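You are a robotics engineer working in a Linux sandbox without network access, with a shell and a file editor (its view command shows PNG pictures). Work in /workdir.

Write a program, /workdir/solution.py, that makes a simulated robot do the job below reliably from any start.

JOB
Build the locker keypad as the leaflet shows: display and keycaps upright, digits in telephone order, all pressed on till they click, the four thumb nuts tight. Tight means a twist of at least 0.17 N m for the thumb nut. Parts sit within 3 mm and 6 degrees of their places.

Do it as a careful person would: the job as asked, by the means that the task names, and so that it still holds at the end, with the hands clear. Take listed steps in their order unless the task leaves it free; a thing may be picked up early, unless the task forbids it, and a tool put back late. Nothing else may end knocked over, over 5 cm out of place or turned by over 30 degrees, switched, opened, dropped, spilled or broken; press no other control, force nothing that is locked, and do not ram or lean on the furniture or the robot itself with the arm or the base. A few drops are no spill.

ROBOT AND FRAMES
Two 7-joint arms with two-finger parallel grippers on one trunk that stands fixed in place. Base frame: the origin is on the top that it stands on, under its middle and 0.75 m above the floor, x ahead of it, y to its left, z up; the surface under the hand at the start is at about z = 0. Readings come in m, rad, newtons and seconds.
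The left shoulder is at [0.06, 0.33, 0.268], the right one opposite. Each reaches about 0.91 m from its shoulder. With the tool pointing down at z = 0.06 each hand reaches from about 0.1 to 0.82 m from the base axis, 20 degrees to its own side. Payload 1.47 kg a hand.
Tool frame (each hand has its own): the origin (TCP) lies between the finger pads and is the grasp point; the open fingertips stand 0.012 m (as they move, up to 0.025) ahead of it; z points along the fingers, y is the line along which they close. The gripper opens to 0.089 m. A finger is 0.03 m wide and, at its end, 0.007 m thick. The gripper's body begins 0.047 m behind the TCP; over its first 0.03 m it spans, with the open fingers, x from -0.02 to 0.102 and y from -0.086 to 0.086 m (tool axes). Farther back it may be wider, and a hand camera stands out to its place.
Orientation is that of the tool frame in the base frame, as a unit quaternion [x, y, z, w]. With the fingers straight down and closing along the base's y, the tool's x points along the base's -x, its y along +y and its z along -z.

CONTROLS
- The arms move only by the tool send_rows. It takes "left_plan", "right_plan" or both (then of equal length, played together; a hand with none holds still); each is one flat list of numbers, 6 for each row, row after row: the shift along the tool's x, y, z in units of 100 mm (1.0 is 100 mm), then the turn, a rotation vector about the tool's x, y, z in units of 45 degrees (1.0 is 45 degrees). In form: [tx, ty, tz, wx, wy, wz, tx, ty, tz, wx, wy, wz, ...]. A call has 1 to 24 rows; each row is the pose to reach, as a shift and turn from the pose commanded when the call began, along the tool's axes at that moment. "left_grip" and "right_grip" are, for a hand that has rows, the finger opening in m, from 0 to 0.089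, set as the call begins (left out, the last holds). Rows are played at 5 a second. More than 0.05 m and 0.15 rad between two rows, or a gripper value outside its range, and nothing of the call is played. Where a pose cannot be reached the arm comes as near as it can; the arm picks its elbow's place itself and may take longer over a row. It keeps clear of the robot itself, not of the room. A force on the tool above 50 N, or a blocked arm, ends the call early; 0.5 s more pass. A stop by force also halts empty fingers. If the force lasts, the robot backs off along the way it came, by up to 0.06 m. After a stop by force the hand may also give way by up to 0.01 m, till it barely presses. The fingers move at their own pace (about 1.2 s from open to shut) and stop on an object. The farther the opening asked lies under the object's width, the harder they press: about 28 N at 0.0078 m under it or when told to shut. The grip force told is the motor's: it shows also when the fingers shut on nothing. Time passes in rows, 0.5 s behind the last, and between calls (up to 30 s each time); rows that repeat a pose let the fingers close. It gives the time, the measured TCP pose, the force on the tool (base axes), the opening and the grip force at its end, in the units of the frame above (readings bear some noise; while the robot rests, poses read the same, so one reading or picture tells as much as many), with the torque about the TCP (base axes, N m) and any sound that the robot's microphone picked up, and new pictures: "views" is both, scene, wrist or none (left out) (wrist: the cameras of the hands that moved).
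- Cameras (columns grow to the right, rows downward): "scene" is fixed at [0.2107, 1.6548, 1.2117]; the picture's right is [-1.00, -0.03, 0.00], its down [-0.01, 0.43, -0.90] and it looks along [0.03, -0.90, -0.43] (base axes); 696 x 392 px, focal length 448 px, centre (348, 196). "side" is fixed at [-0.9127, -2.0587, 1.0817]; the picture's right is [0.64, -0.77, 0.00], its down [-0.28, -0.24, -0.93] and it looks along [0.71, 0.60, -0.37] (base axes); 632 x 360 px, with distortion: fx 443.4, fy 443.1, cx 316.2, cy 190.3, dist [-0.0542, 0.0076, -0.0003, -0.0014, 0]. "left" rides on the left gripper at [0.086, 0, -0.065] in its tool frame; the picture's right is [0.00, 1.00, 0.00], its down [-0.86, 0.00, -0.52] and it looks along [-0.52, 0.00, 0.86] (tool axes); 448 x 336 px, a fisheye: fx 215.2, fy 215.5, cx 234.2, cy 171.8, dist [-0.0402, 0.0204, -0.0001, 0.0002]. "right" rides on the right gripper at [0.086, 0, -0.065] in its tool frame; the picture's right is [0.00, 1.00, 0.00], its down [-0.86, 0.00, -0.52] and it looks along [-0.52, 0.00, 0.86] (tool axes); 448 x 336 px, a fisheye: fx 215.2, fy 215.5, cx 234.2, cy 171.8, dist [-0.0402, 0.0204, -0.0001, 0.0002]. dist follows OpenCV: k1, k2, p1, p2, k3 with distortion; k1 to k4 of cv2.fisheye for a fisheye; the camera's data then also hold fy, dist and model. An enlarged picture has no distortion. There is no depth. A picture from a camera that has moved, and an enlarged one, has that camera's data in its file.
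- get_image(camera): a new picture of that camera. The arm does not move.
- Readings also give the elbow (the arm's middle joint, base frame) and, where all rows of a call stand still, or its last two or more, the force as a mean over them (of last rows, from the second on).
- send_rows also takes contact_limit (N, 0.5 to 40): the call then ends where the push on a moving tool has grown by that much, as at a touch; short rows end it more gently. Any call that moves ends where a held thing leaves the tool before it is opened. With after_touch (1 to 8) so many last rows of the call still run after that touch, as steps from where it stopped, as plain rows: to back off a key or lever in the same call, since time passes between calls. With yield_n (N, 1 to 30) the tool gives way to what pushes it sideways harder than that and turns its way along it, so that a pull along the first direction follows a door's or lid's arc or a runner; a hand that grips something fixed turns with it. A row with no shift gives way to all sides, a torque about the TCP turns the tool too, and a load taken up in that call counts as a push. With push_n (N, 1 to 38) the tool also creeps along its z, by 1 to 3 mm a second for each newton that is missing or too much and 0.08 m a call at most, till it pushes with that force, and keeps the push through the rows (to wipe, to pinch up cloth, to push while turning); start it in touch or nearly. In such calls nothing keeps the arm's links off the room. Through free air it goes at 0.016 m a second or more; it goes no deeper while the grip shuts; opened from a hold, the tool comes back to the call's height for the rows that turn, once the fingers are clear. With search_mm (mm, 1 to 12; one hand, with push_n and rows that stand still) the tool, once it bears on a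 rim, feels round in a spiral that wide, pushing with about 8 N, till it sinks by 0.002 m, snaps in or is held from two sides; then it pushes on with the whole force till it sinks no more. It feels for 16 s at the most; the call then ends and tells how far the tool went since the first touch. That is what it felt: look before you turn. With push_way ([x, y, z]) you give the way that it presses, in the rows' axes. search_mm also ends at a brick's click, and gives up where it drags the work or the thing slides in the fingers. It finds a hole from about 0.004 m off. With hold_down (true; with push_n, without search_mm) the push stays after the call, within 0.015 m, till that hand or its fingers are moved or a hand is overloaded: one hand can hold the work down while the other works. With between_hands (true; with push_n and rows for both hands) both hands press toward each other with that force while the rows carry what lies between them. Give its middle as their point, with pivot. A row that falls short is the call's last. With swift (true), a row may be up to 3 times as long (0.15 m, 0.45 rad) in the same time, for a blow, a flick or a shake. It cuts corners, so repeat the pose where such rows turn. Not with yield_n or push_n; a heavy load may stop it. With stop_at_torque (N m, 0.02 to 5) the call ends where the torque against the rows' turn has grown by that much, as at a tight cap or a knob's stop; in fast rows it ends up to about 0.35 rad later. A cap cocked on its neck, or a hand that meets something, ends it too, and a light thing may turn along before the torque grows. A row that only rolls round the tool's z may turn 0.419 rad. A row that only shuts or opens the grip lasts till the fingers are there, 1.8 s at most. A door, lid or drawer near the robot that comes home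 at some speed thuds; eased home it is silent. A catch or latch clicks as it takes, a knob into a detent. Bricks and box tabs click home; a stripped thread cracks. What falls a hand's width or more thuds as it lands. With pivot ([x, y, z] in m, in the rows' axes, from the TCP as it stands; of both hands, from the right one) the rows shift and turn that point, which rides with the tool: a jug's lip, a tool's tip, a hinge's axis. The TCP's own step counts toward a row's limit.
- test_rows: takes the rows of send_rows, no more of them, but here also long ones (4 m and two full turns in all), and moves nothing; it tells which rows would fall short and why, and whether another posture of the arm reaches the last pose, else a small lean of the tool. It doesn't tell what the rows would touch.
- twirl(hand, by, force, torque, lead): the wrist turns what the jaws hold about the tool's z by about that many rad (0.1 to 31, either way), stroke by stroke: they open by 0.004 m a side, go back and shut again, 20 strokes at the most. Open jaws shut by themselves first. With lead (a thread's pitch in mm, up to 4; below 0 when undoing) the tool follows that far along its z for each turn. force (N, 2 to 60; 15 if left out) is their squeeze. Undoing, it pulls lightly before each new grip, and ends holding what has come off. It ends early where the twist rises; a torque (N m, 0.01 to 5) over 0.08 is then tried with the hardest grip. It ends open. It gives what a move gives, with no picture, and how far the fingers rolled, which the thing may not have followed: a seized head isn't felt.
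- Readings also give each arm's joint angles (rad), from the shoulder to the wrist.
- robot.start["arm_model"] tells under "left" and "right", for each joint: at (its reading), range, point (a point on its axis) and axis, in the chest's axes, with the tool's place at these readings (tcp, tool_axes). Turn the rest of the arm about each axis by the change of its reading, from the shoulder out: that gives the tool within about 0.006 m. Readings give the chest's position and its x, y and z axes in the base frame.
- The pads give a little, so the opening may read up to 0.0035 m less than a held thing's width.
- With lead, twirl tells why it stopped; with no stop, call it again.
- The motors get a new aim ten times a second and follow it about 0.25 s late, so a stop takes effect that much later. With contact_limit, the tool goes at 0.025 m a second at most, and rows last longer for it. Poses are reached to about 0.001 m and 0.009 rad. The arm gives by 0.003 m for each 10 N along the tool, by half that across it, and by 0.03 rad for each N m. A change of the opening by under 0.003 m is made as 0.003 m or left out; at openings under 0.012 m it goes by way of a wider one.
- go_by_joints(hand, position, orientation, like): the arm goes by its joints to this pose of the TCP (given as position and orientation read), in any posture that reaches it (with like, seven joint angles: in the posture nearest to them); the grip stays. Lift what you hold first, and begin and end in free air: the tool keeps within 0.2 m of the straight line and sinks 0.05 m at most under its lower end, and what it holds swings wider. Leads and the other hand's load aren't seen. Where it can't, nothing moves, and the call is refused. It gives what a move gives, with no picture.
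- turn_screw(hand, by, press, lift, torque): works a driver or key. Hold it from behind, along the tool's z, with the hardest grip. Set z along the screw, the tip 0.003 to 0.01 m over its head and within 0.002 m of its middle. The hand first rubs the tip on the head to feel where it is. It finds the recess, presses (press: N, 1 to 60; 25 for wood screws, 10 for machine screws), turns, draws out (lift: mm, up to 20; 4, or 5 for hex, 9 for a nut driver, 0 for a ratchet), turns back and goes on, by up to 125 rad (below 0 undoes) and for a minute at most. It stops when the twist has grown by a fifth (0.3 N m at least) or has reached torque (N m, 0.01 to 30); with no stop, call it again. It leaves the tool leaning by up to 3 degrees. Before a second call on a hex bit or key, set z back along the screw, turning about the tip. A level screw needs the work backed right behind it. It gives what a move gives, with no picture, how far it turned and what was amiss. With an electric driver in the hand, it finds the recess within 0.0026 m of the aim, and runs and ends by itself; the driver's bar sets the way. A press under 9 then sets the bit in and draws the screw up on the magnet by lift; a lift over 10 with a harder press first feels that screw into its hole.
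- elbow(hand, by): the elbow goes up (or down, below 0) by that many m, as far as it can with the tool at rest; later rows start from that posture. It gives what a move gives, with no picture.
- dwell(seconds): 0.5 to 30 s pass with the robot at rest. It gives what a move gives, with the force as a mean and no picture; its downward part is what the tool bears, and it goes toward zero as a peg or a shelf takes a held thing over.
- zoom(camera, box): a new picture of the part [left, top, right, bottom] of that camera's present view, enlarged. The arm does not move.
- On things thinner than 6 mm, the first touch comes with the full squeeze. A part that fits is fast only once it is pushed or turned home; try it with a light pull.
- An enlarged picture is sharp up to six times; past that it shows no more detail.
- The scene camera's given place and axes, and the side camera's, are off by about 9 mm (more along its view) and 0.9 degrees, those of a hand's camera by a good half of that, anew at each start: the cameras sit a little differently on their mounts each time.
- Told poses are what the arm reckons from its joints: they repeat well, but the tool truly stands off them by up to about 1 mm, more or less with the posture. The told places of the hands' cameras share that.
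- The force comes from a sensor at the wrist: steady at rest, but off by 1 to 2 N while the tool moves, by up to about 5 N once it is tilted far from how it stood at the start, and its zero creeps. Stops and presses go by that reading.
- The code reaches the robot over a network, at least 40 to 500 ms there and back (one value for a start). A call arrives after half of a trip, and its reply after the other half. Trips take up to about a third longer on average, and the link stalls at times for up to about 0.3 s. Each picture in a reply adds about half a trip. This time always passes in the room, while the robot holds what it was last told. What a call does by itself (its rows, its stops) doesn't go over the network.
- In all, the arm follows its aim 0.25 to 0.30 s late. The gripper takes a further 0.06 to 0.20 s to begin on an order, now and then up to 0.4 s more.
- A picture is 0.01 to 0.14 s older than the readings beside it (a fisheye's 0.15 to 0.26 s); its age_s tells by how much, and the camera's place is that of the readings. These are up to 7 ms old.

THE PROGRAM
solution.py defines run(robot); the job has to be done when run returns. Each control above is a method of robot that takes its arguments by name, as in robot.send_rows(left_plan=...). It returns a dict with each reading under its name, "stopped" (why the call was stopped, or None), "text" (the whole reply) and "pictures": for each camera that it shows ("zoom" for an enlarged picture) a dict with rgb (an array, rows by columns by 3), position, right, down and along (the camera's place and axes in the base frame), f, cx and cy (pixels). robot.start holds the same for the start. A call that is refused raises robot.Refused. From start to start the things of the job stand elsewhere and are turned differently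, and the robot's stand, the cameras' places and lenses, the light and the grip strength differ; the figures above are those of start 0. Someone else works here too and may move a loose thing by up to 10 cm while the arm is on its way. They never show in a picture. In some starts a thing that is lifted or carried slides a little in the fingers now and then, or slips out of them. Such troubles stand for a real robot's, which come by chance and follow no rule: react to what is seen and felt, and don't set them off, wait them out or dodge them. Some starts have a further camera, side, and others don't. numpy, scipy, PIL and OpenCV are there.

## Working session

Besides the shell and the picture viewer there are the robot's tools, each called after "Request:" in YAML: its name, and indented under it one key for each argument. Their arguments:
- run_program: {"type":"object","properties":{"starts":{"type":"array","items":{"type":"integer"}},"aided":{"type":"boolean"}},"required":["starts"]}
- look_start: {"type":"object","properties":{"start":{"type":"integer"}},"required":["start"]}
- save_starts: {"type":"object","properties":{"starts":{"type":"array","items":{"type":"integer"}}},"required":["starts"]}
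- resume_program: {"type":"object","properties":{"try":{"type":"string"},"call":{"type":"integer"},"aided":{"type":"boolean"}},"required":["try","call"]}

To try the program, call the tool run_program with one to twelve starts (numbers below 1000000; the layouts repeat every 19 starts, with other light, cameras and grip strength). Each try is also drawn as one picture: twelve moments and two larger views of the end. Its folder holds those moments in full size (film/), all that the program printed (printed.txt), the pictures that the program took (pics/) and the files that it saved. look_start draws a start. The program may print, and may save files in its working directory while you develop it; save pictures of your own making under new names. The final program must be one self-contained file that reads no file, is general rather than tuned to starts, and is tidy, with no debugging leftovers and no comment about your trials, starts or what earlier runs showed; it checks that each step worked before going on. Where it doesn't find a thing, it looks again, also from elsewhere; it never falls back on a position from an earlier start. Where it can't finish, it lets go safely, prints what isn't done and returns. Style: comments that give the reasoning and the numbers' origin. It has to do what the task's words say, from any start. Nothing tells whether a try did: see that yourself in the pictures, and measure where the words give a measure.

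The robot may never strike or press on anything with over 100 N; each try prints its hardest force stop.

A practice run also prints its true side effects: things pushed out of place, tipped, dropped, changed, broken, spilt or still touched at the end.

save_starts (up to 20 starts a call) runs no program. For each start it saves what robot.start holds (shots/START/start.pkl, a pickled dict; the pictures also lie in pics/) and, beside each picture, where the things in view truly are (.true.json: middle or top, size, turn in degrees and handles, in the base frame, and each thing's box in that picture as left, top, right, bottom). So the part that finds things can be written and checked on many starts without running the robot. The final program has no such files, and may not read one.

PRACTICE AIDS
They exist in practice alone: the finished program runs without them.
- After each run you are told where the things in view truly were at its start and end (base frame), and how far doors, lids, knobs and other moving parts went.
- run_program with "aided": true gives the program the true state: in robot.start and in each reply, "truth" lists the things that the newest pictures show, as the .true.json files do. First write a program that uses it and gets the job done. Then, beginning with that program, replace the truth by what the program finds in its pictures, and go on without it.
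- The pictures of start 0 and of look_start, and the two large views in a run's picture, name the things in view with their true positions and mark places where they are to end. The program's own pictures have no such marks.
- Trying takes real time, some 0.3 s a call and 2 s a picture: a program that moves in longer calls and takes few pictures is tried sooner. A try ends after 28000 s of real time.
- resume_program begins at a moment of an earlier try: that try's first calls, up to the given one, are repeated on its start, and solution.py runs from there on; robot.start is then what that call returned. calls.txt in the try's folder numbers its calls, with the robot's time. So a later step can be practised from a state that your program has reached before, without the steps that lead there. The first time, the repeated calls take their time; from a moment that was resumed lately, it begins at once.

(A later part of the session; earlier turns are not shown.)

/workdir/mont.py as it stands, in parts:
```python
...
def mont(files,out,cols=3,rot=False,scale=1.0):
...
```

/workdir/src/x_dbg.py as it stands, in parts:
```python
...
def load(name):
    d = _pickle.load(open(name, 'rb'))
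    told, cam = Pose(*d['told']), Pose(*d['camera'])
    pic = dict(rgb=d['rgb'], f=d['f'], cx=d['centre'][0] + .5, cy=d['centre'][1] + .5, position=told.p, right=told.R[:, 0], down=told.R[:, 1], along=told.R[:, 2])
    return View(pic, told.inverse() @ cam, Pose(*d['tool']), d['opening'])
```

```bash
cd /workdir; cat exp.py; ls runs; ls; cat mont.py
```

```text
NUT = Shape('nut', [circle(0, 0, 0, 12, 24), circle(0, 0, 0, 2.5, 10)], [])
CAP = Shape('cap', [rectangle(0, 0, -0.5, 13.6, 13.6, 2.5, 0.15)], [])
def run(robot):
    (nuts if robot.start['t'] > 1 else flipped)(robot)
def strokes(L, count):
    for k in range(count):
        r = roll(L, 225, 23, 0.02, stop_at_torque=0.1); st(L, r, 'fwd%d' % k)
        if r['stopped'] or L.opening < 0.022: break
        roll(L, -225, 23, 0.034, dz=0.004)
def roll(L, a, step, grip, wait=3, dz=0, **o):
    n = int(np.ceil(abs(a) / step))
    return L.call('send_rows', left_plan=[0, 0, dz, 0, 0, 0] * wait + [x for k in range(1, n + 1) for x in (0, 0, dz, 0, 0, a * k / n / 45)], left_grip=grip, **o)
def flipped(robot):
    readings = dict(robot.start)
    L, R = Arm(robot, 'left', readings), Arm(robot, 'right', readings)
    R.move(Pose((0.3, -0.45, 0.3), down(-60 * DEG)))
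    n = flat(0.208, 0.666, 0.015)
    L.move(L.aimed(n.p, 0.16, 230 * DEG, 10 * DEG), grip=0.04)
    save(L.look(n.p, 0.03), [], 'nut')
    g = Pose(n.p + (0.0247 - 0.009) * Z, down(230 * DEG))
    L.settle(g.shifted(0.02 * Z))
    st(L, L.play(L.route([L.pose.shifted(-0.02 * Z)], 0.004), contact_limit=5), 'down')
    st(L, L.grip(0.01), 'grip')
    held = L.pose.inverse() @ n
    L.move(L.pose.shifted(0.09 * Z), stride=0.02)
    seat = flat(0.362 - 0.137, 0.18 + 0.066, 0.0405 + 0.015)
    L.move(seat.shifted(0.05 * Z) @ held.inverse())
    L.settle(seat.shifted(0.017 * Z) @ held.inverse()); print('rel', ps(seat.inverse() @ L.pose @ held))
    save(L.look(L.pose.apply([0.0, 0, 0.025]), 0.03), [], 'held')
    st(L, L.play(L.route([L.pose.shifted(-0.02 * Z)], 0.001), contact_limit=5), 'down'); rel = seat.inverse() @ L.pose @ held; print('rel', ps(rel))
    if rel.p[2] > 0.008:
        r = L.play([L.pose] * 3, push_n=6, search_mm=4); st(L, r, '   search'); rel = seat.inverse() @ L.pose @ held; print('rel', ps(rel))
    if rel.p[2] > 0.008: return
    strokes(L, 5)
    save(L.look(L.pose.apply([0.0, 0, 0.025]), 0.03), [], 'tw')
    st(L, L.grip(0.01), 'grip'); st(L, L.play(L.route([L.pose.shifted(0.005 * Z)], 0.001), contact_limit=3), 'pull')
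def nuts(robot):
    L, R = arms7(robot)
    plate = flat(0.35805, -0.01698, 0.04019, -1.12 * DEG)
    n = flat(0.3213, 0.3486, 0.027)
    g = Pose(n.p + (0.0247 - 0.009) * Z, down(230 * DEG))
    L.move(g.shifted(0.1 * Z), grip=0.04)
    L.settle(g.shifted(0.02 * Z))
    st(L, L.play(L.route([L.pose.shifted(-0.02 * Z)], 0.004), contact_limit=5), 'down')
    st(L, L.grip(0.01), 'grip')
    held = L.pose.inverse() @ n
    L.move(L.pose.shifted(0.07 * Z), stride=0.02)
    seat = plate @ Pose((-0.137, 0.066, 0.015))
    L.move(seat.shifted(0.05 * Z) @ held.inverse()); L.move(seat.shifted(0.02 * Z) @ held.inverse())
    v = L.look(L.pose.apply([0.0, 0, 0.025]), 0.03)
    n, s = fit(NUT, L.pose @ held, [v], (12, 8, 4, 2), [3 * MM, 3 * MM, .3 * MM, .001, .001, .001]); print('in hand', ps(L.pose @ held), ps(n), s); save(v, [(NUT, n)], 'held')
    held = L.pose.inverse() @ n
    v = L.look(L.pose.apply([0.03, 0, 0.04]), 0.15)
    plate, s = fit(PLATE, plate, [v], (6, 4, 2, 1.5), FLAT); print(ps(plate), s); save(v, [(PLATE, plate)], 'plate')
    seat = plate @ Pose((-0.137, 0.066, 0.015))
    L.settle(seat.shifted(0.017 * Z) @ held.inverse()); print('rel', ps(seat.inverse() @ L.pose @ held))
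    st(L, L.play(L.route([L.pose.shifted(-0.02 * Z)], 0.001), contact_limit=4), 'down'); print('rel', ps(seat.inverse() @ L.pose @ held))
    if (seat.inverse() @ L.pose @ held).p[2] > 0.008:
        r = L.play([L.pose] * 3, push_n=6, search_mm=3); st(L, r, '   search'); print('rel', ps(seat.inverse() @ L.pose @ held))
    strokes(L, 14)
    y = lean_and_yaw(L.pose.R)[1] / DEG % 360; print(y)
    save(L.look(L.pose.apply([0.0, 0, 0.025]), 0.03), [], 'tw')
    roll(L, y - 231, 23, 0.034); st(L, L.grip(0.01), 'regrip')
    for k in range(20):
        r = L.call('send_rows', left_plan=[0, 0, 0, 0, 0, 0.1] * 3); st(L, r, 'yaw %.1f' % (lean_and_yaw(L.pose.R)[1] / DEG))
    save(L.look(L.pose.apply([0.0, 0, 0.025]), 0.03), [], 'tw')
002_start7
003_start7
004_start7
005_start7
006_start7
007_start7
008_start7
009_start7
010_start7
011_start7
012_start7
013_start7
014_start7
015_start7
016_start7
017_start7
018_start7
019_start7
020_start7
021_start7
022_start0
022_start1
022_start10
022_start11
022_start2
022_start3
022_start4
022_start5
022_start6
022_start7
022_start8
022_start9
023_start7
024_start7
025_start7
026_start16
calL7.pkl
calR7.pkl
exp.py
g1.py
g2.py
g3.py
g4.py
lib0.py
mk.sh
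mont.py
pics
runs
shots
solution.py
src
start0
tr.py
v
vis.py
import sys,cv2,numpy as np
def mont(files,out,cols=3,rot=False,scale=1.0):
    ims=[cv2.imread(f) if isinstance(f,str) else f for f in files]
    if rot: ims=[cv2.rotate(i,cv2.ROTATE_180) for i in ims]
    if scale!=1: ims=[cv2.resize(i,None,fx=scale,fy=scale,interpolation=cv2.INTER_AREA if scale<1 else cv2.INTER_CUBIC) for i in ims]
    h=max(i.shape[0] for i in ims);w=max(i.shape[1] for i in ims)
    rows=(len(ims)+cols-1)//cols
    M=np.zeros((rows*h,cols*w,3),np.uint8)
    for k,i in enumerate(ims):
        M[k//cols*h:k//cols*h+i.shape[0],k%cols*w:k%cols*w+i.shape[1]]=i
        if isinstance(files[k],str): cv2.putText(M,files[k].split('/')[-1][:-4],(k%cols*w+2,k//cols*h+12),0,0.4,(0,255,255),1)
    cv2.imwrite(out,M)
if __name__=='__main__':
    mont(sys.argv[5:],sys.argv[1],int(sys.argv[2]),int(sys.argv[3]),float(sys.argv[4]))
```

```bash
cd /workdir; cat tr.py; ls shots/0 shots/0/pics; python3 - <<'E'
import json,glob
f=glob.glob('shots/2/pics/*scene*.true.json')[0]
d=json.load(open(f))
print(type(d)); print(json.dumps(d)[:2500])
E
```

```text
import json,sys,glob,pickle
for s in range(19):
    th={}
    for f in sorted(glob.glob(f'shots/{s}/pics/*.true.json')):
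        for t in json.load(open(f))['things']:
            th[(t['name'],tuple(t['centre']))]=t
    d=pickle.load(open(f'shots/{s}/start.pkl','rb'))
    print('==',s,d['left_position'],d['right_position'],d['chest position'],list(d['pictures']), [ (d['pictures'][c]['f'],d['pictures'][c]['rgb'].shape) for c in ('left','right')])
    for t in th.values():
        print('   %-22s'%t['name'],t['centre'],t['size'],t['yaw'],t['tilt'],t['foot_top_z'],{k:v for k,v in t.items() if k not in('name','centre','size','yaw','tilt','foot_top_z','box')} or '')
shots/0:
pics
start.pkl

shots/0/pics:
000_left.json
000_left.png
000_left.true.json
000_right.json
000_right.png
000_right.true.json
000_scene.json
000_scene.png
000_scene.true.json
000_side.json
000_side.png
000_side.true.json
<class 'dict'>
{"time_s": 0.0, "things": [{"name": "grey keypad housing", "centre": [0.37, 0.08, 0.032], "size": [0.17, 0.316, 0.04], "yaw": -90.0, "tilt": 0, "foot_top_z": [0.012, 0.052], "box": [309, 245, 400, 287]}, {"name": "green circuit board", "centre": [0.36, -0.11, 0.025], "size": [0.136, 0.24, 0.026], "yaw": -90.0, "tilt": 0, "foot_top_z": [0.012, 0.038], "box": [338, 233, 401, 256]}, {"name": "front plate", "centre": [0.37, 0.315, 0.035], "size": [0.17, 0.3, 0.03], "yaw": -90.0, "tilt": 0, "foot_top_z": [0.02, 0.05], "box": [274, 277, 383, 332]}, {"name": "display", "centre": [0.524, 0.542, 0.019], "size": [0.09, 0.04, 0.018], "yaw": -141.0, "tilt": 13, "foot_top_z": [0.0, 0.037], "box": [226, 330, 263, 358]}, {"name": "thumb nut", "centre": [0.19, 0.301, 0.01], "size": [0.025, 0.024, 0.015], "yaw": 89.0, "tilt": 35, "foot_top_z": [-0.004, 0.023], "box": [383, 310, 392, 319]}, {"name": "thumb nut", "centre": [0.184, 0.361, 0.008], "size": [0.025, 0.024, 0.015], "yaw": 61.0, "tilt": 0, "foot_top_z":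 [0.0, 0.015], "box": [380, 325, 389, 333]}, {"name": "thumb nut", "centre": [0.308, 0.201, 0.02], "size": [0.025, 0.024, 0.015], "yaw": -113.0, "tilt": 0, "foot_top_z": [0.012, 0.027]}, {"name": "thumb nut", "centre": [0.213, 0.452, 0.02], "size": [0.025, 0.024, 0.015], "yaw": 76.0, "tilt": 0, "foot_top_z": [0.012, 0.027], "box": [361, 341, 371, 351]}, {"name": "one keycap", "centre": [0.428, -0.294, 0.02], "size": [0.028, 0.028, 0.017], "yaw": -41.0, "tilt": 0, "foot_top_z": [0.012, 0.029], "box": [362, 221, 370, 227]}, {"name": "two keycap", "centre": [0.171, -0.187, 0.008], "size": [0.028, 0.028, 0.017], "yaw": 175.0, "tilt": 0, "foot_top_z": [0.0, 0.017]}, {"name": "three keycap", "centre": [0.543, -0.238, 0.02], "size": [0.028, 0.028, 0.017], "yaw": 63.0, "tilt": 0, "foot_top_z": [0.012, 0.029], "box": [336, 223, 344, 229]}, {"name": "four keycap", "centre": [0.249, -0.388, 0.008], "size": [0.028, 0.028, 0.017], "yaw": 94.0, "tilt": 0, "foot_top_z": [0.0, 0.017]}, {"name": "five keycap", "centre": [0.436, -0.361, 0.02], "size": [0.028, 0.028, 0.017], "yaw": 168.0, "tilt": 0, "foot_top_z": [0.012, 0.029], "box": [365, 216, 372, 221]}, {"name": "six keycap", "centre": [0.306, -0.378, 0.017], "size": [0.028, 0.028, 0.017], "yaw": 19.0, "tilt": 33, "foot_top_z": [0.0, 0.034]}, {"name": "seven keycap", "centre": [0.168, 0.034, 0.008], "size": [0.028, 0.028, 0.017], "yaw": -52.0, "tilt": 0, "foot_top_z": [0.0, 0.017], "box": [404, 267, 414, 275]}, {"name": "eight key
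```

View /workdir/start0/pics/000_scene.png

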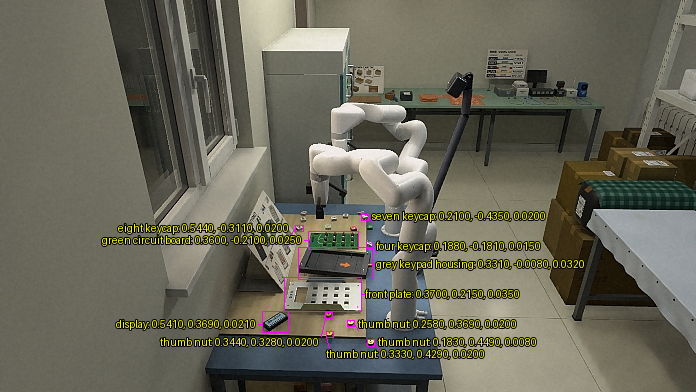

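```bash
cd /workdir; ls runs/022_start2 runs/022_start2/pics | head -50; cat runs/022_start2/printed.txt | head -30; ls runs/004_start7; cat runs/004_start7/printed.txt | head -30
```

```text
runs/022_start2:
calls.txt
film
film.png
pics
printed.txt
solution.py

runs/022_start2/pics:
000_left.json
000_left.png
000_right.json
000_right.png
000_scene.json
000_scene.png
000_side.json
000_side.png
025_zoom.json
025_zoom.png
026_zoom.json
026_zoom.png
027_zoom.json
027_zoom.png
028_zoom.json
028_zoom.png
029_zoom.json
029_zoom.png
030_left.json
030_left.png
031_left.json
031_left.png
032_left.json
032_left.png
033_left.json
033_left.png
034_left.json
034_left.png
start real 0.0 sim 0.0 07:20:40
dwell real 19.0 sim 21.3 07:20:59
10 calls real 11.8 sim 8.4 07:21:10
moves real 24.2 sim 17.1 07:21:35
5 zooms real 11.7 sim 0.0 07:21:46
5 images real 12.6 sim 0.0 07:21:59
calls.txt
film
film.png
pics
printed.txt
shots.pkl
solution.py
[ 0.0003  0.0002 -0.0002] [1.632, -0.342, -1.239, 2.14, -0.239, 1.321, -2.616] [5.76, -1.222]
[ 0.0004  0.0001 -0.0002] [1.091, -1.143, -0.382, 2.897, -0.721, 1.169, -2.03] [6.283, -1.396]
[0.0002 0.0006 0.    ] [1.461, -0.991, -0.937, 2.597, -0.787, 1.22, -2.985] [6.283, -0.349]
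[-0.0002  0.0003  0.0003] [1.114, -0.552, -0.508, 2.562, -0.532, 1.168, -1.183] [5.411, -2.443]
[ 0.0004 -0.0001 -0.0001] [0.826, -0.707, -0.492, 2.674, -0.332, 1.107, -0.464] [4.538, -3.491]
[-0.      0.0006  0.0004] [0.7, -0.419, -0.314, 2.485, -0.077, 1.185, 0.454] [2.793, -4.712]
[ 0. -0.  0.] [0.927, -0.855, -0.742, 2.553, -0.36, 1.227, -1.093] [5.76, -2.793]
[0.0002 0.     0.0003] [1.637, -0.642, -1.227, 2.452, -0.679, 1.082, -2.271] [5.76, -1.047]
[ 0.0003 -0.0004 -0.0001] [1.025, -0.115, -0.731, 2.077, -0.017, 1.349, -2.833]
[ 0.0004 -0.0004  0.    ] [0.829, -1.115, -0.182, 2.889, -0.476, 1.094, -2.25]
[-0.0003 -0.0005  0.0002] [1.401, -1.021, -0.827, 2.513, -0.688, 1.346, -3.063]
[ 0.0003  0.0004 -0.0003] [1.072, -0.545, -0.403, 2.445, -0.443, 1.285, -1.225]
[ 0.0003 -0.0001  0.0002] [0.787, -0.67, -0.426, 2.524, -0.253, 1.225, -0.52]
[0.0001 0.0003 0.0005] [0.616, -0.361, -0.262, 2.306, -0.042, 1.318, 0.387]
[0.0005 0.0001 0.    ] [0.855, -0.771, -0.71, 2.531, -0.29, 1.196, -1.183]
[-0.      0.0003 -0.0005] [1.466, -0.581, -1.03, 2.382, -0.518, 1.173, -2.384]
['stopped', 'text', '1.91 times; it has an f, cx and cy of its own', 'pictures']
```

```bash
cd /workdir; cat > tr2.py <<'E'
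import json,sys,glob,pickle
short={'one':'1','two':'2','three':'3','four':'4','five':'5','six':'6','seven':'7','eight':'8','nine':'9','zero':'0'}
def things(s):
    th={}
    for f in sorted(glob.glob(f'/workdir/shots/{s}/pics/*.true.json')):
        for t in json.load(open(f))['things']:
            th[(t['name'],tuple(t['centre']))]=t
    return list(th.values())
if __name__=='__main__':
  for s in (map(int,sys.argv[1:]) if len(sys.argv)>1 else range(19)):
    out=[]
    for t in things(s):
        n=t['name']; n=short.get(n.split()[0],{'grey':'HOUS','green':'PCB' if 'board' in n else 'OK','front':'PLATE','display':'DISP','thumb':'nut'}.get(n.split()[0],n.split()[0]))
        c=[round(1000*v) for v in t['centre']]
        out.append('%s(%d,%d,%d%s%s)'%(n,*c,' y%d'%t['yaw'] if n in('HOUS','PCB','PLATE','DISP') else '',' T%d'%t['tilt'] if t['tilt'] else ''))
    print(s,' '.join(out))
E
python3 tr2.py
```

```text
0 HOUS(331,-8,32 y83) PCB(360,-210,25 y-90) PLATE(370,215,35 y-90) DISP(541,369,21 y-131) nut(183,449,8 T180) nut(258,369,20) nut(344,328,20) nut(333,429,20) 1(373,-412,20) 2(229,-490,14 T27) 3(539,-465,20) 4(188,-181,15 T33) 5(534,-397,20) 6(311,-443,20) 7(210,-435,20) 8(544,-311,20)
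1 HOUS(370,180,32 y-90) PCB(360,-10,25 y-90) PLATE(370,415,35 y-90) DISP(472,611,21 y130) nut(161,454,8) nut(164,503,8) nut(312,579,20) nut(160,610,8) 1(374,-134,20) 2(176,-272,8) 3(532,-76,20) 4(317,-164,20) 5(550,-215,20) 6(204,-223,20) 7(275,-289,8) 8(445,-171,20)
2 HOUS(370,80,32 y-90) PCB(360,-110,25 y-90) PLATE(370,315,35 y-90) DISP(524,542,19 y-141 T13) nut(190,301,10 T35) nut(184,361,8) nut(308,201,20) nut(213,452,20) 1(428,-294,20) 2(171,-187,8) 3(543,-238,20) 4(249,-388,8) 5(436,-361,20) 6(306,-378,17 T33) 7(168,34,8) 8(490,-303,20)
3 HOUS(370,80,32 y-90) PCB(360,-110,25 y-90) PLATE(370,315,35 y-90) DISP(396,536,20 y63 T13) nut(176,303,8) nut(228,461,20) nut(179,251,8) nut(268,512,20) 1(517,-301,20) 2(296,-357,20) 3(411,-270,20) 4(206,-279,20) 5(489,-381,15 T33) 6(263,-299,20) 7(328,-225,20) 8(559,-208,20)
4 HOUS(370,180,32 y-90) PCB(360,-10,25 y-90) PLATE(370,415,35 y-90) DISP(568,569,21 y-83) nut(164,270,8) nut(178,415,8) nut(174,487,8) nut(162,599,8) 1(535,-125,20) 2(224,-203,20) 3(360,-252,20) 4(184,-42,15 T21) 5(512,-191,20) 6(171,-179,8) 7(275,-288,8) 8(547,-285,14 T30)
5 HOUS(370,80,32 y-90) PCB(360,-110,25 y-90) PLATE(370,315,35 y-90) DISP(488,436,21 y-5) nut(168,499,8) nut(326,494,20) nut(177,255,12 T90) nut(169,427,8) 1(397,-335,20) 2(311,-384,14 T31) 3(558,-353,20) 4(249,-215,20) 5(489,-327,20) 6(179,48,8) 7(168,-220,8) 8(524,-232,20)
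6 HOUS(370,-70,32 y-90) PCB(360,-260,25 y-90) PLATE(370,165,35 y-90) DISP(354,342,21 y-101) 1(523,-467,20) 2(185,-491,14 T29) 3(517,-397,20) 4(345,-472,20) 5(552,-540,8) 6(280,-507,20) 7(202,-262,20) 8(419,-393,20) 9(402,-465,20) clear(233,-480,20) 0(522,-315,20) okay(191,-361,15 T39)
7 HOUS(370,-20,32 y-90) PCB(360,-210,25 y-90) PLATE(370,215,35 y-90) DISP(404,376,21 y80) nut(301,403,20) nut(322,349,20) nut(162,221,8) nut(175,354,8) 1(489,-361,20) 2(179,-377,8) 3(422,-489,8) 4(207,-440,20) 5(414,-325,20) 6(307,-335,20) 7(207,-320,20) 8(566,-325,20)
8 HOUS(345,215,32 y94) PCB(360,-10,25 y-90) PLATE(370,415,35 y-90) DISP(402,582,21 y-152) nut(167,550,8) nut(173,477,8) nut(259,534,20) nut(249,610,20) 1(396,-184,20) 2(196,-286,8) 3(464,-125,20) 4(318,-179,20) 5(540,-153,20) 6(320,-113,20) 7(180,-133,8) 8(529,-87,20)
9 HOUS(370,80,32 y-90) PCB(360,-110,25 y-90) PLATE(370,315,35 y-90) DISP(516,478,21 y-119) nut(166,224,8) nut(181,271,8) nut(270,523,20) nut(190,501,12 T54) 1(542,-382,14 T32) 2(174,-367,8) 3(557,-173,20) 4(256,-382,16 T27) 5(470,-285,20) 6(165,25,8) 7(206,-231,20) 8(550,-313,20)
10 HOUS(370,-20,32 y-90) PCB(360,-210,25 y-90) PLATE(370,215,35 y-90) DISP(501,362,21 y52) nut(215,392,20) nut(172,181,8) nut(337,443,8) nut(287,402,20) 1(429,-448,20) 2(309,-387,20) 3(356,-487,8) 4(305,-482,14 T31) 5(514,-391,20) 6(231,-336,20) 7(294,-323,20) 8(523,-310,20)
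11 HOUS(370,80,32 y-90) PCB(360,-110,25 y-90) PLATE(370,315,35 y-90) DISP(521,477,21 y21) nut(157,525,8 T180) nut(210,431,20) nut(296,546,8) nut(325,449,20) 1(557,-281,20) 2(184,-208,15 T20) 3(509,-173,20) 4(205,-274,20) 5(500,-365,20) 6(257,-326,20) 7(321,-305,20) 8(403,-390,8)
12 HOUS(370,180,32 y-90) PCB(360,-10,25 y-90) PLATE(370,415,35 y-90) DISP(513,644,18 y117 T11) nut(177,360,8) nut(170,610,8) nut(184,453,8) nut(281,595,20) 1(465,-121,20) 2(188,-59,15 T32) 3(570,-63,20) 4(282,-195,20) 5(474,-289,8) 6(169,130,8) 7(264,-135,20) 8(517,-129,20)
13 HOUS(370,-20,32 y-90) PCB(360,-210,25 y-90) PLATE(370,215,35 y-90) DISP(441,422,21 y89) nut(233,445,8) nut(162,410,8) nut(282,344,20) nut(172,157,8) 1(380,-339,20) 2(179,-387,8) 3(384,-432,20) 4(272,-443,20) 5(452,-406,20) 6(242,-375,20) 7(169,-124,8) 8(518,-484,14 T29)
14 HOUS(370,-20,32 y-90) PCB(360,-210,25 y-90) PLATE(370,215,35 y-90) DISP(385,432,21 y-98 T15) nut(202,369,20) nut(332,344,20) 1(555,-350,20) 2(284,-391,20) 3(514,-446,20) 4(177,-419,14 T90) 5(382,-316,20) 6(215,-319,20) 7(328,-325,20) 8(489,-380,20) 9(565,-288,20) clear(181,-368,14 T28)
15 HOUS(370,-70,32 y-90) PCB(360,-260,25 y-90) PLATE(370,165,35 y-90) DISP(505,362,21 y107) nut(190,316,10 T34) nut(166,226,8) nut(264,349,20) nut(171,377,8) 1(527,-467,20) 2(242,-362,20) 3(403,-470,20) 4(170,-438,8) 5(525,-317,20) 6(293,-374,20) 7(190,-277,15 T37) 8(544,-516,20)
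16 HOUS(370,180,32 y-90) PCB(360,-10,25 y-90) PLATE(370,415,35 y-90) DISP(485,583,21 y9) nut(183,516,8) nut(208,666,8 T180) nut(167,446,8) nut(267,644,8) 1(444,-168,20) 2(235,-156,20) 3(559,-194,20) 4(169,-264,8) 5(404,-223,20) 6(186,-65,15 T33) 7(344,-181,20) 8(534,-142,20)
17 HOUS(370,80,32 y-90) PCB(360,-110,25 y-90) PLATE(370,315,35 y-90) DISP(425,540,19 y109 T12) nut(278,545,8) nut(206,488,20) nut(323,486,20) nut(207,433,20) 1(545,-331,20) 2(190,-311,15 T36) 3(377,-300,20) 4(179,-147,8) 5(536,-170,20) 6(180,-73,14 T25) 7(310,-266,20) 8(478,-341,20)
18 HOUS(370,180,32 y-90) PCB(360,-10,25 y-90) PLATE(370,415,35 y-90) DISP(566,593,21 y-73) nut(164,614,8) nut(187,485,8) nut(237,584,20) nut(187,397,8) 1(462,-288,14 T28) 2(344,-125,20) 3(552,-113,20) 4(255,-175,20) 5(515,-196,20) 6(337,-256,20) 7(179,-177,8) 8(351,-181,20)
```

```bash
cd /workdir; ls runs/0*/v*.pkl | wc -l; ls runs/0*/v*.pkl | tr '\n' ' '; python3 - <<'E'
import pickle
d=pickle.load(open('runs/004_start7/shots.pkl','rb'))
print(type(d),len(d))
for k in (d.items() if isinstance(d,dict) else enumerate(d)):
    v=k[1]
    try:
        print(k[0],[ (type(x).__name__ if not isinstance(x,dict) else {a:(b.shape if hasattr(b,'shape') else '') for a,b in x.items() if a in('rgb',)}) for x in v] if not isinstance(v,dict) else list(v)[:12])
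    except Exception as e: print(e)
    if isinstance(k[0],int) and k[0]>3: break
E
cat runs/004_start7/solution.py | tail -60
```

```text
51
runs/009_start7/v001_board.pkl runs/009_start7/v002_held.pkl runs/009_start7/v003_over.pkl runs/009_start7/v004_after.pkl runs/013_start7/v001_disp.pkl runs/013_start7/v002_over.pkl runs/013_start7/v003_pushed.pkl runs/015_start7/v001_plate.pkl runs/015_start7/v002_up.pkl runs/015_start7/v003_up.pkl runs/015_start7/v004_up.pkl runs/015_start7/v005_up.pkl runs/015_start7/v006_up.pkl runs/016_start7/v001_over.pkl runs/016_start7/v002_over.pkl runs/016_start7/v003_down.pkl runs/017_start7/v001_after.pkl runs/018_start7/v001_nut.pkl runs/018_start7/v002_held.pkl runs/018_start7/v003_plate.pkl runs/018_start7/v004_tw.pkl runs/018_start7/v005_tw.pkl runs/018_start7/v006_tw.pkl runs/018_start7/v007_tw.pkl runs/019_start7/v001_tw.pkl runs/019_start7/v002_tw.pkl runs/020_start7/v001_held.pkl runs/020_start7/v002_plate.pkl runs/020_start7/v003_tw.pkl runs/020_start7/v004_tw.pkl runs/020_start7/v005_tw.pkl runs/020_start7/v006_tw.pkl runs/020_start7/v007_tw.pkl runs/021_start7/v001_held.pkl runs/021_start7/v002_plate.pkl runs/023_start7/v001_held.pkl runs/023_start7/v002_plate.pkl runs/023_start7/v003_tw.pkl runs/023_start7/v004_tw.pkl runs/024_start7/v001_cap.pkl runs/024_start7/v002_held.pkl runs/024_start7/v003_board.pkl runs/024_start7/v004_pushed.pkl runs/024_start7/v005_after.pkl runs/025_start7/v001_held.pkl runs/025_start7/v002_plate.pkl runs/025_start7/v003_tw.pkl runs/025_start7/v004_tw.pkl runs/026_start16/v001_nut.pkl runs/026_start16/v002_held.pkl runs/026_start16/v003_tw.pkl <class 'list'> 36
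0 ['position', 'right', 'down', 'along', 'f', 'cx', 'cy', 'age_s', 'rgb', 'hand', 'tag', 'P']
1 ['position', 'right', 'down', 'along', 'f', 'cx', 'cy', 'age_s', 'rgb', 'hand', 'tag', 'P']
2 ['position', 'right', 'down', 'along', 'f', 'cx', 'cy', 'age_s', 'rgb', 'hand', 'tag', 'P']
3 ['position', 'right', 'down', 'along', 'f', 'cx', 'cy', 'age_s', 'rgb', 'hand', 'tag', 'P']
4 ['position', 'right', 'down', 'along', 'f', 'cx', 'cy', 'age_s', 'rgb', 'hand', 'tag', 'P']
                print('stopped',o['stopped'])
                s.p=np.array(o[s.n+'_position']);s.R=Rot.from_quat(o[s.n+'_orientation']).as_matrix();return o
            s.p=s.p+s.R@d*m/n;s.R=s.R@Rot.from_rotvec(w*m/n).as_matrix()
            if m==n:return o
def project(c,P):
    P=np.atleast_2d(np.array(P,float))-np.array(c['position'])
    x=P@np.array(c['right']);y=P@np.array(c['down']);z=P@np.array(c['along'])
    if c.get('model')=='fisheye':
        r=np.hypot(x,y)+1e-12;t=np.arctan2(r,z);k=c['dist']
        d=t*(1+k[0]*t**2+k[1]*t**4+k[2]*t**6+k[3]*t**8)/r
        return np.c_[c['cx']+c['f']*x*d,c['cy']+c['fy']*y*d]
    return np.c_[c['cx']+c['f']*x/z,c['cy']+c['f']*y/z]
def zoom_at(robot,hand,cam,P,half):
    u=project(cam,P)[0]
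    d=np.linalg.norm(np.array(P)-cam['position'])
    h=cam['f']*half/d
    b=[max(0,u[0]-h),max(0,u[1]-h),min(448,u[0]+h),min(336,u[1]+h)]
    o=robot.zoom(camera=hand,box=[int(round(x)) for x in b]);return o
CAMP=np.array([0.086,0,-0.065]);CA=np.array([-0.5165,0,0.8563]);CR=np.array([0,1.,0]);CD=np.cross(CA,CR)
def camof(arm,start):
    c=dict(start['pictures'][arm.n]);c.pop('rgb')
    c.update(position=arm.p+arm.R@CAMP,right=arm.R@CR,down=arm.R@CD,along=arm.R@CA);return c
def aim(P,dist,yaw,elev):
    """tool pose whose camera sees P dist away, elev off the vertical, at tool-ray angle 12 deg off tool z"""
    off=np.radians(12)
    R=down(yaw,elev-off)
    ray=R@np.array([-np.sin(off),0,np.cos(off)])
    return np.array(P)-ray*dist-R@CAMP,R
SH=[]
def shot(robot,arm,P,half,tag=''):
    o=zoom_at(robot,arm.n,camof(arm,robot.start),P,half)
    z=dict(o['pictures']['zoom']);z.update(hand=arm.n,tag=tag,P=np.array(P),last={k:v for k,v in arm.last.items() if k not in('pictures','truth')},keys=list(o))
    SH.append(z);pickle.dump(SH,open('shots.pkl','wb'));return z
def run(robot):
    L=Arm(robot,'left');R=Arm(robot,'right')
    d=np.radians
    L.go([0.30,0.40,0.30],down(0,0))
    P=[0.36,-0.21,0.02]
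    for yaw,el,dist in ((0,0,0.28),(0,35,0.28),(d(50),20,0.25),(d(-60),25,0.25),(d(-120),10,0.25),(d(-180),20,0.25),(d(-90),0,0.3),(0,10,0.2)):
        o=R.go(*aim(P,dist,yaw,d(el)),hold=2);print(np.round(R.p-o['right_position'],4),o['right_joint angles'],o.get('right joints allow a turn about the tool\'s z of'))
        shot(robot,R,P,0.135,'pcb')
    for dx in (-0.06,0.06):
      for yaw,el in ((0,0),(0,35),(d(-90),35)):
        Q=np.array(P)+[dx,0,0]
        o=R.go(*aim(Q,0.22,yaw,d(el)),hold=2);shot(robot,R,Q,0.08,'pcb')
    P=[0.37,-0.02,0.03]
    for dx in (-0.08,0.08):
      for yaw,el in ((0,0),(0,35),(d(-90),35),(d(60),35)):
        Q=np.array(P)+[dx,0,0]
        o=R.go(*aim(Q,0.25,yaw,d(el)),hold=2);shot(robot,R,Q,0.1,'housing')
    R.go([0.30,-0.40,0.30],down(0,0))
    P=[0.37,0.215,0.02]
    for yaw,el,dist in ((0,0,0.3),(0,35,0.3),(d(-50),20,0.3),(d(60),25,0.3),(d(120),10,0.3),(d(180),20,0.3),(d(90),0,0.3),(0,10,0.25)):
        o=L.go(*aim(P,dist,yaw,d(el)),hold=2);print(np.round(L.p-o['left_position'],4),o['left_joint angles'])
        shot(robot,L,P,0.165,'plate')
    for dx in (-0.08,0.08):
      for yaw,el in ((0,0),(0,45),(d(90),45)):
        Q=np.array(P)+[dx,0,0]
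        o=L.go(*aim(Q,0.25,yaw,d(el)),hold=2);shot(robot,L,Q,0.1,'plate')
    print(SH[-1]['keys'])
```

```bash
cd /workdir; python3 - <<'E'
import pickle,cv2,numpy as np
from mont import mont
fs=['runs/024_start7/v001_cap.pkl','runs/024_start7/v002_held.pkl','runs/024_start7/v003_board.pkl','runs/024_start7/v005_after.pkl','runs/018_start7/v001_nut.pkl','runs/025_start7/v001_held.pkl','runs/026_start16/v001_nut.pkl','runs/013_start7/v001_disp.pkl','runs/013_start7/v002_over.pkl','runs/016_start7/v001_over.pkl','runs/025_start7/v002_plate.pkl','runs/009_start7/v003_over.pkl']
ims=[]
for f in fs:
    d=pickle.load(open(f,'rb')); print(d['rgb'].shape,d['f']); ims.append(d['rgb'][:,:,::-1])
mont(ims,'v/m.png',4)
E
python3 mont.py v/m2.png 3 0 1 shots/1/pics/000_left.png shots/1/pics/000_right.png shots/5/pics/000_left.png shots/5/pics/000_right.png shots/14/pics/000_left.png shots/14/pics/000_right.png
```

```text
(448, 448, 3) 983.7
(448, 448, 3) 802.4
(448, 448, 3) 104.5
(448, 448, 3) 747.2
(448, 448, 3) 920.3
(448, 448, 3) 775.9
(448, 448, 3) 1046.0
(448, 448, 3) 568.9
(448, 448, 3) 104.5
(448, 448, 3) 104.5
(448, 448, 3) 104.5
(448, 448, 3) 104.5
```

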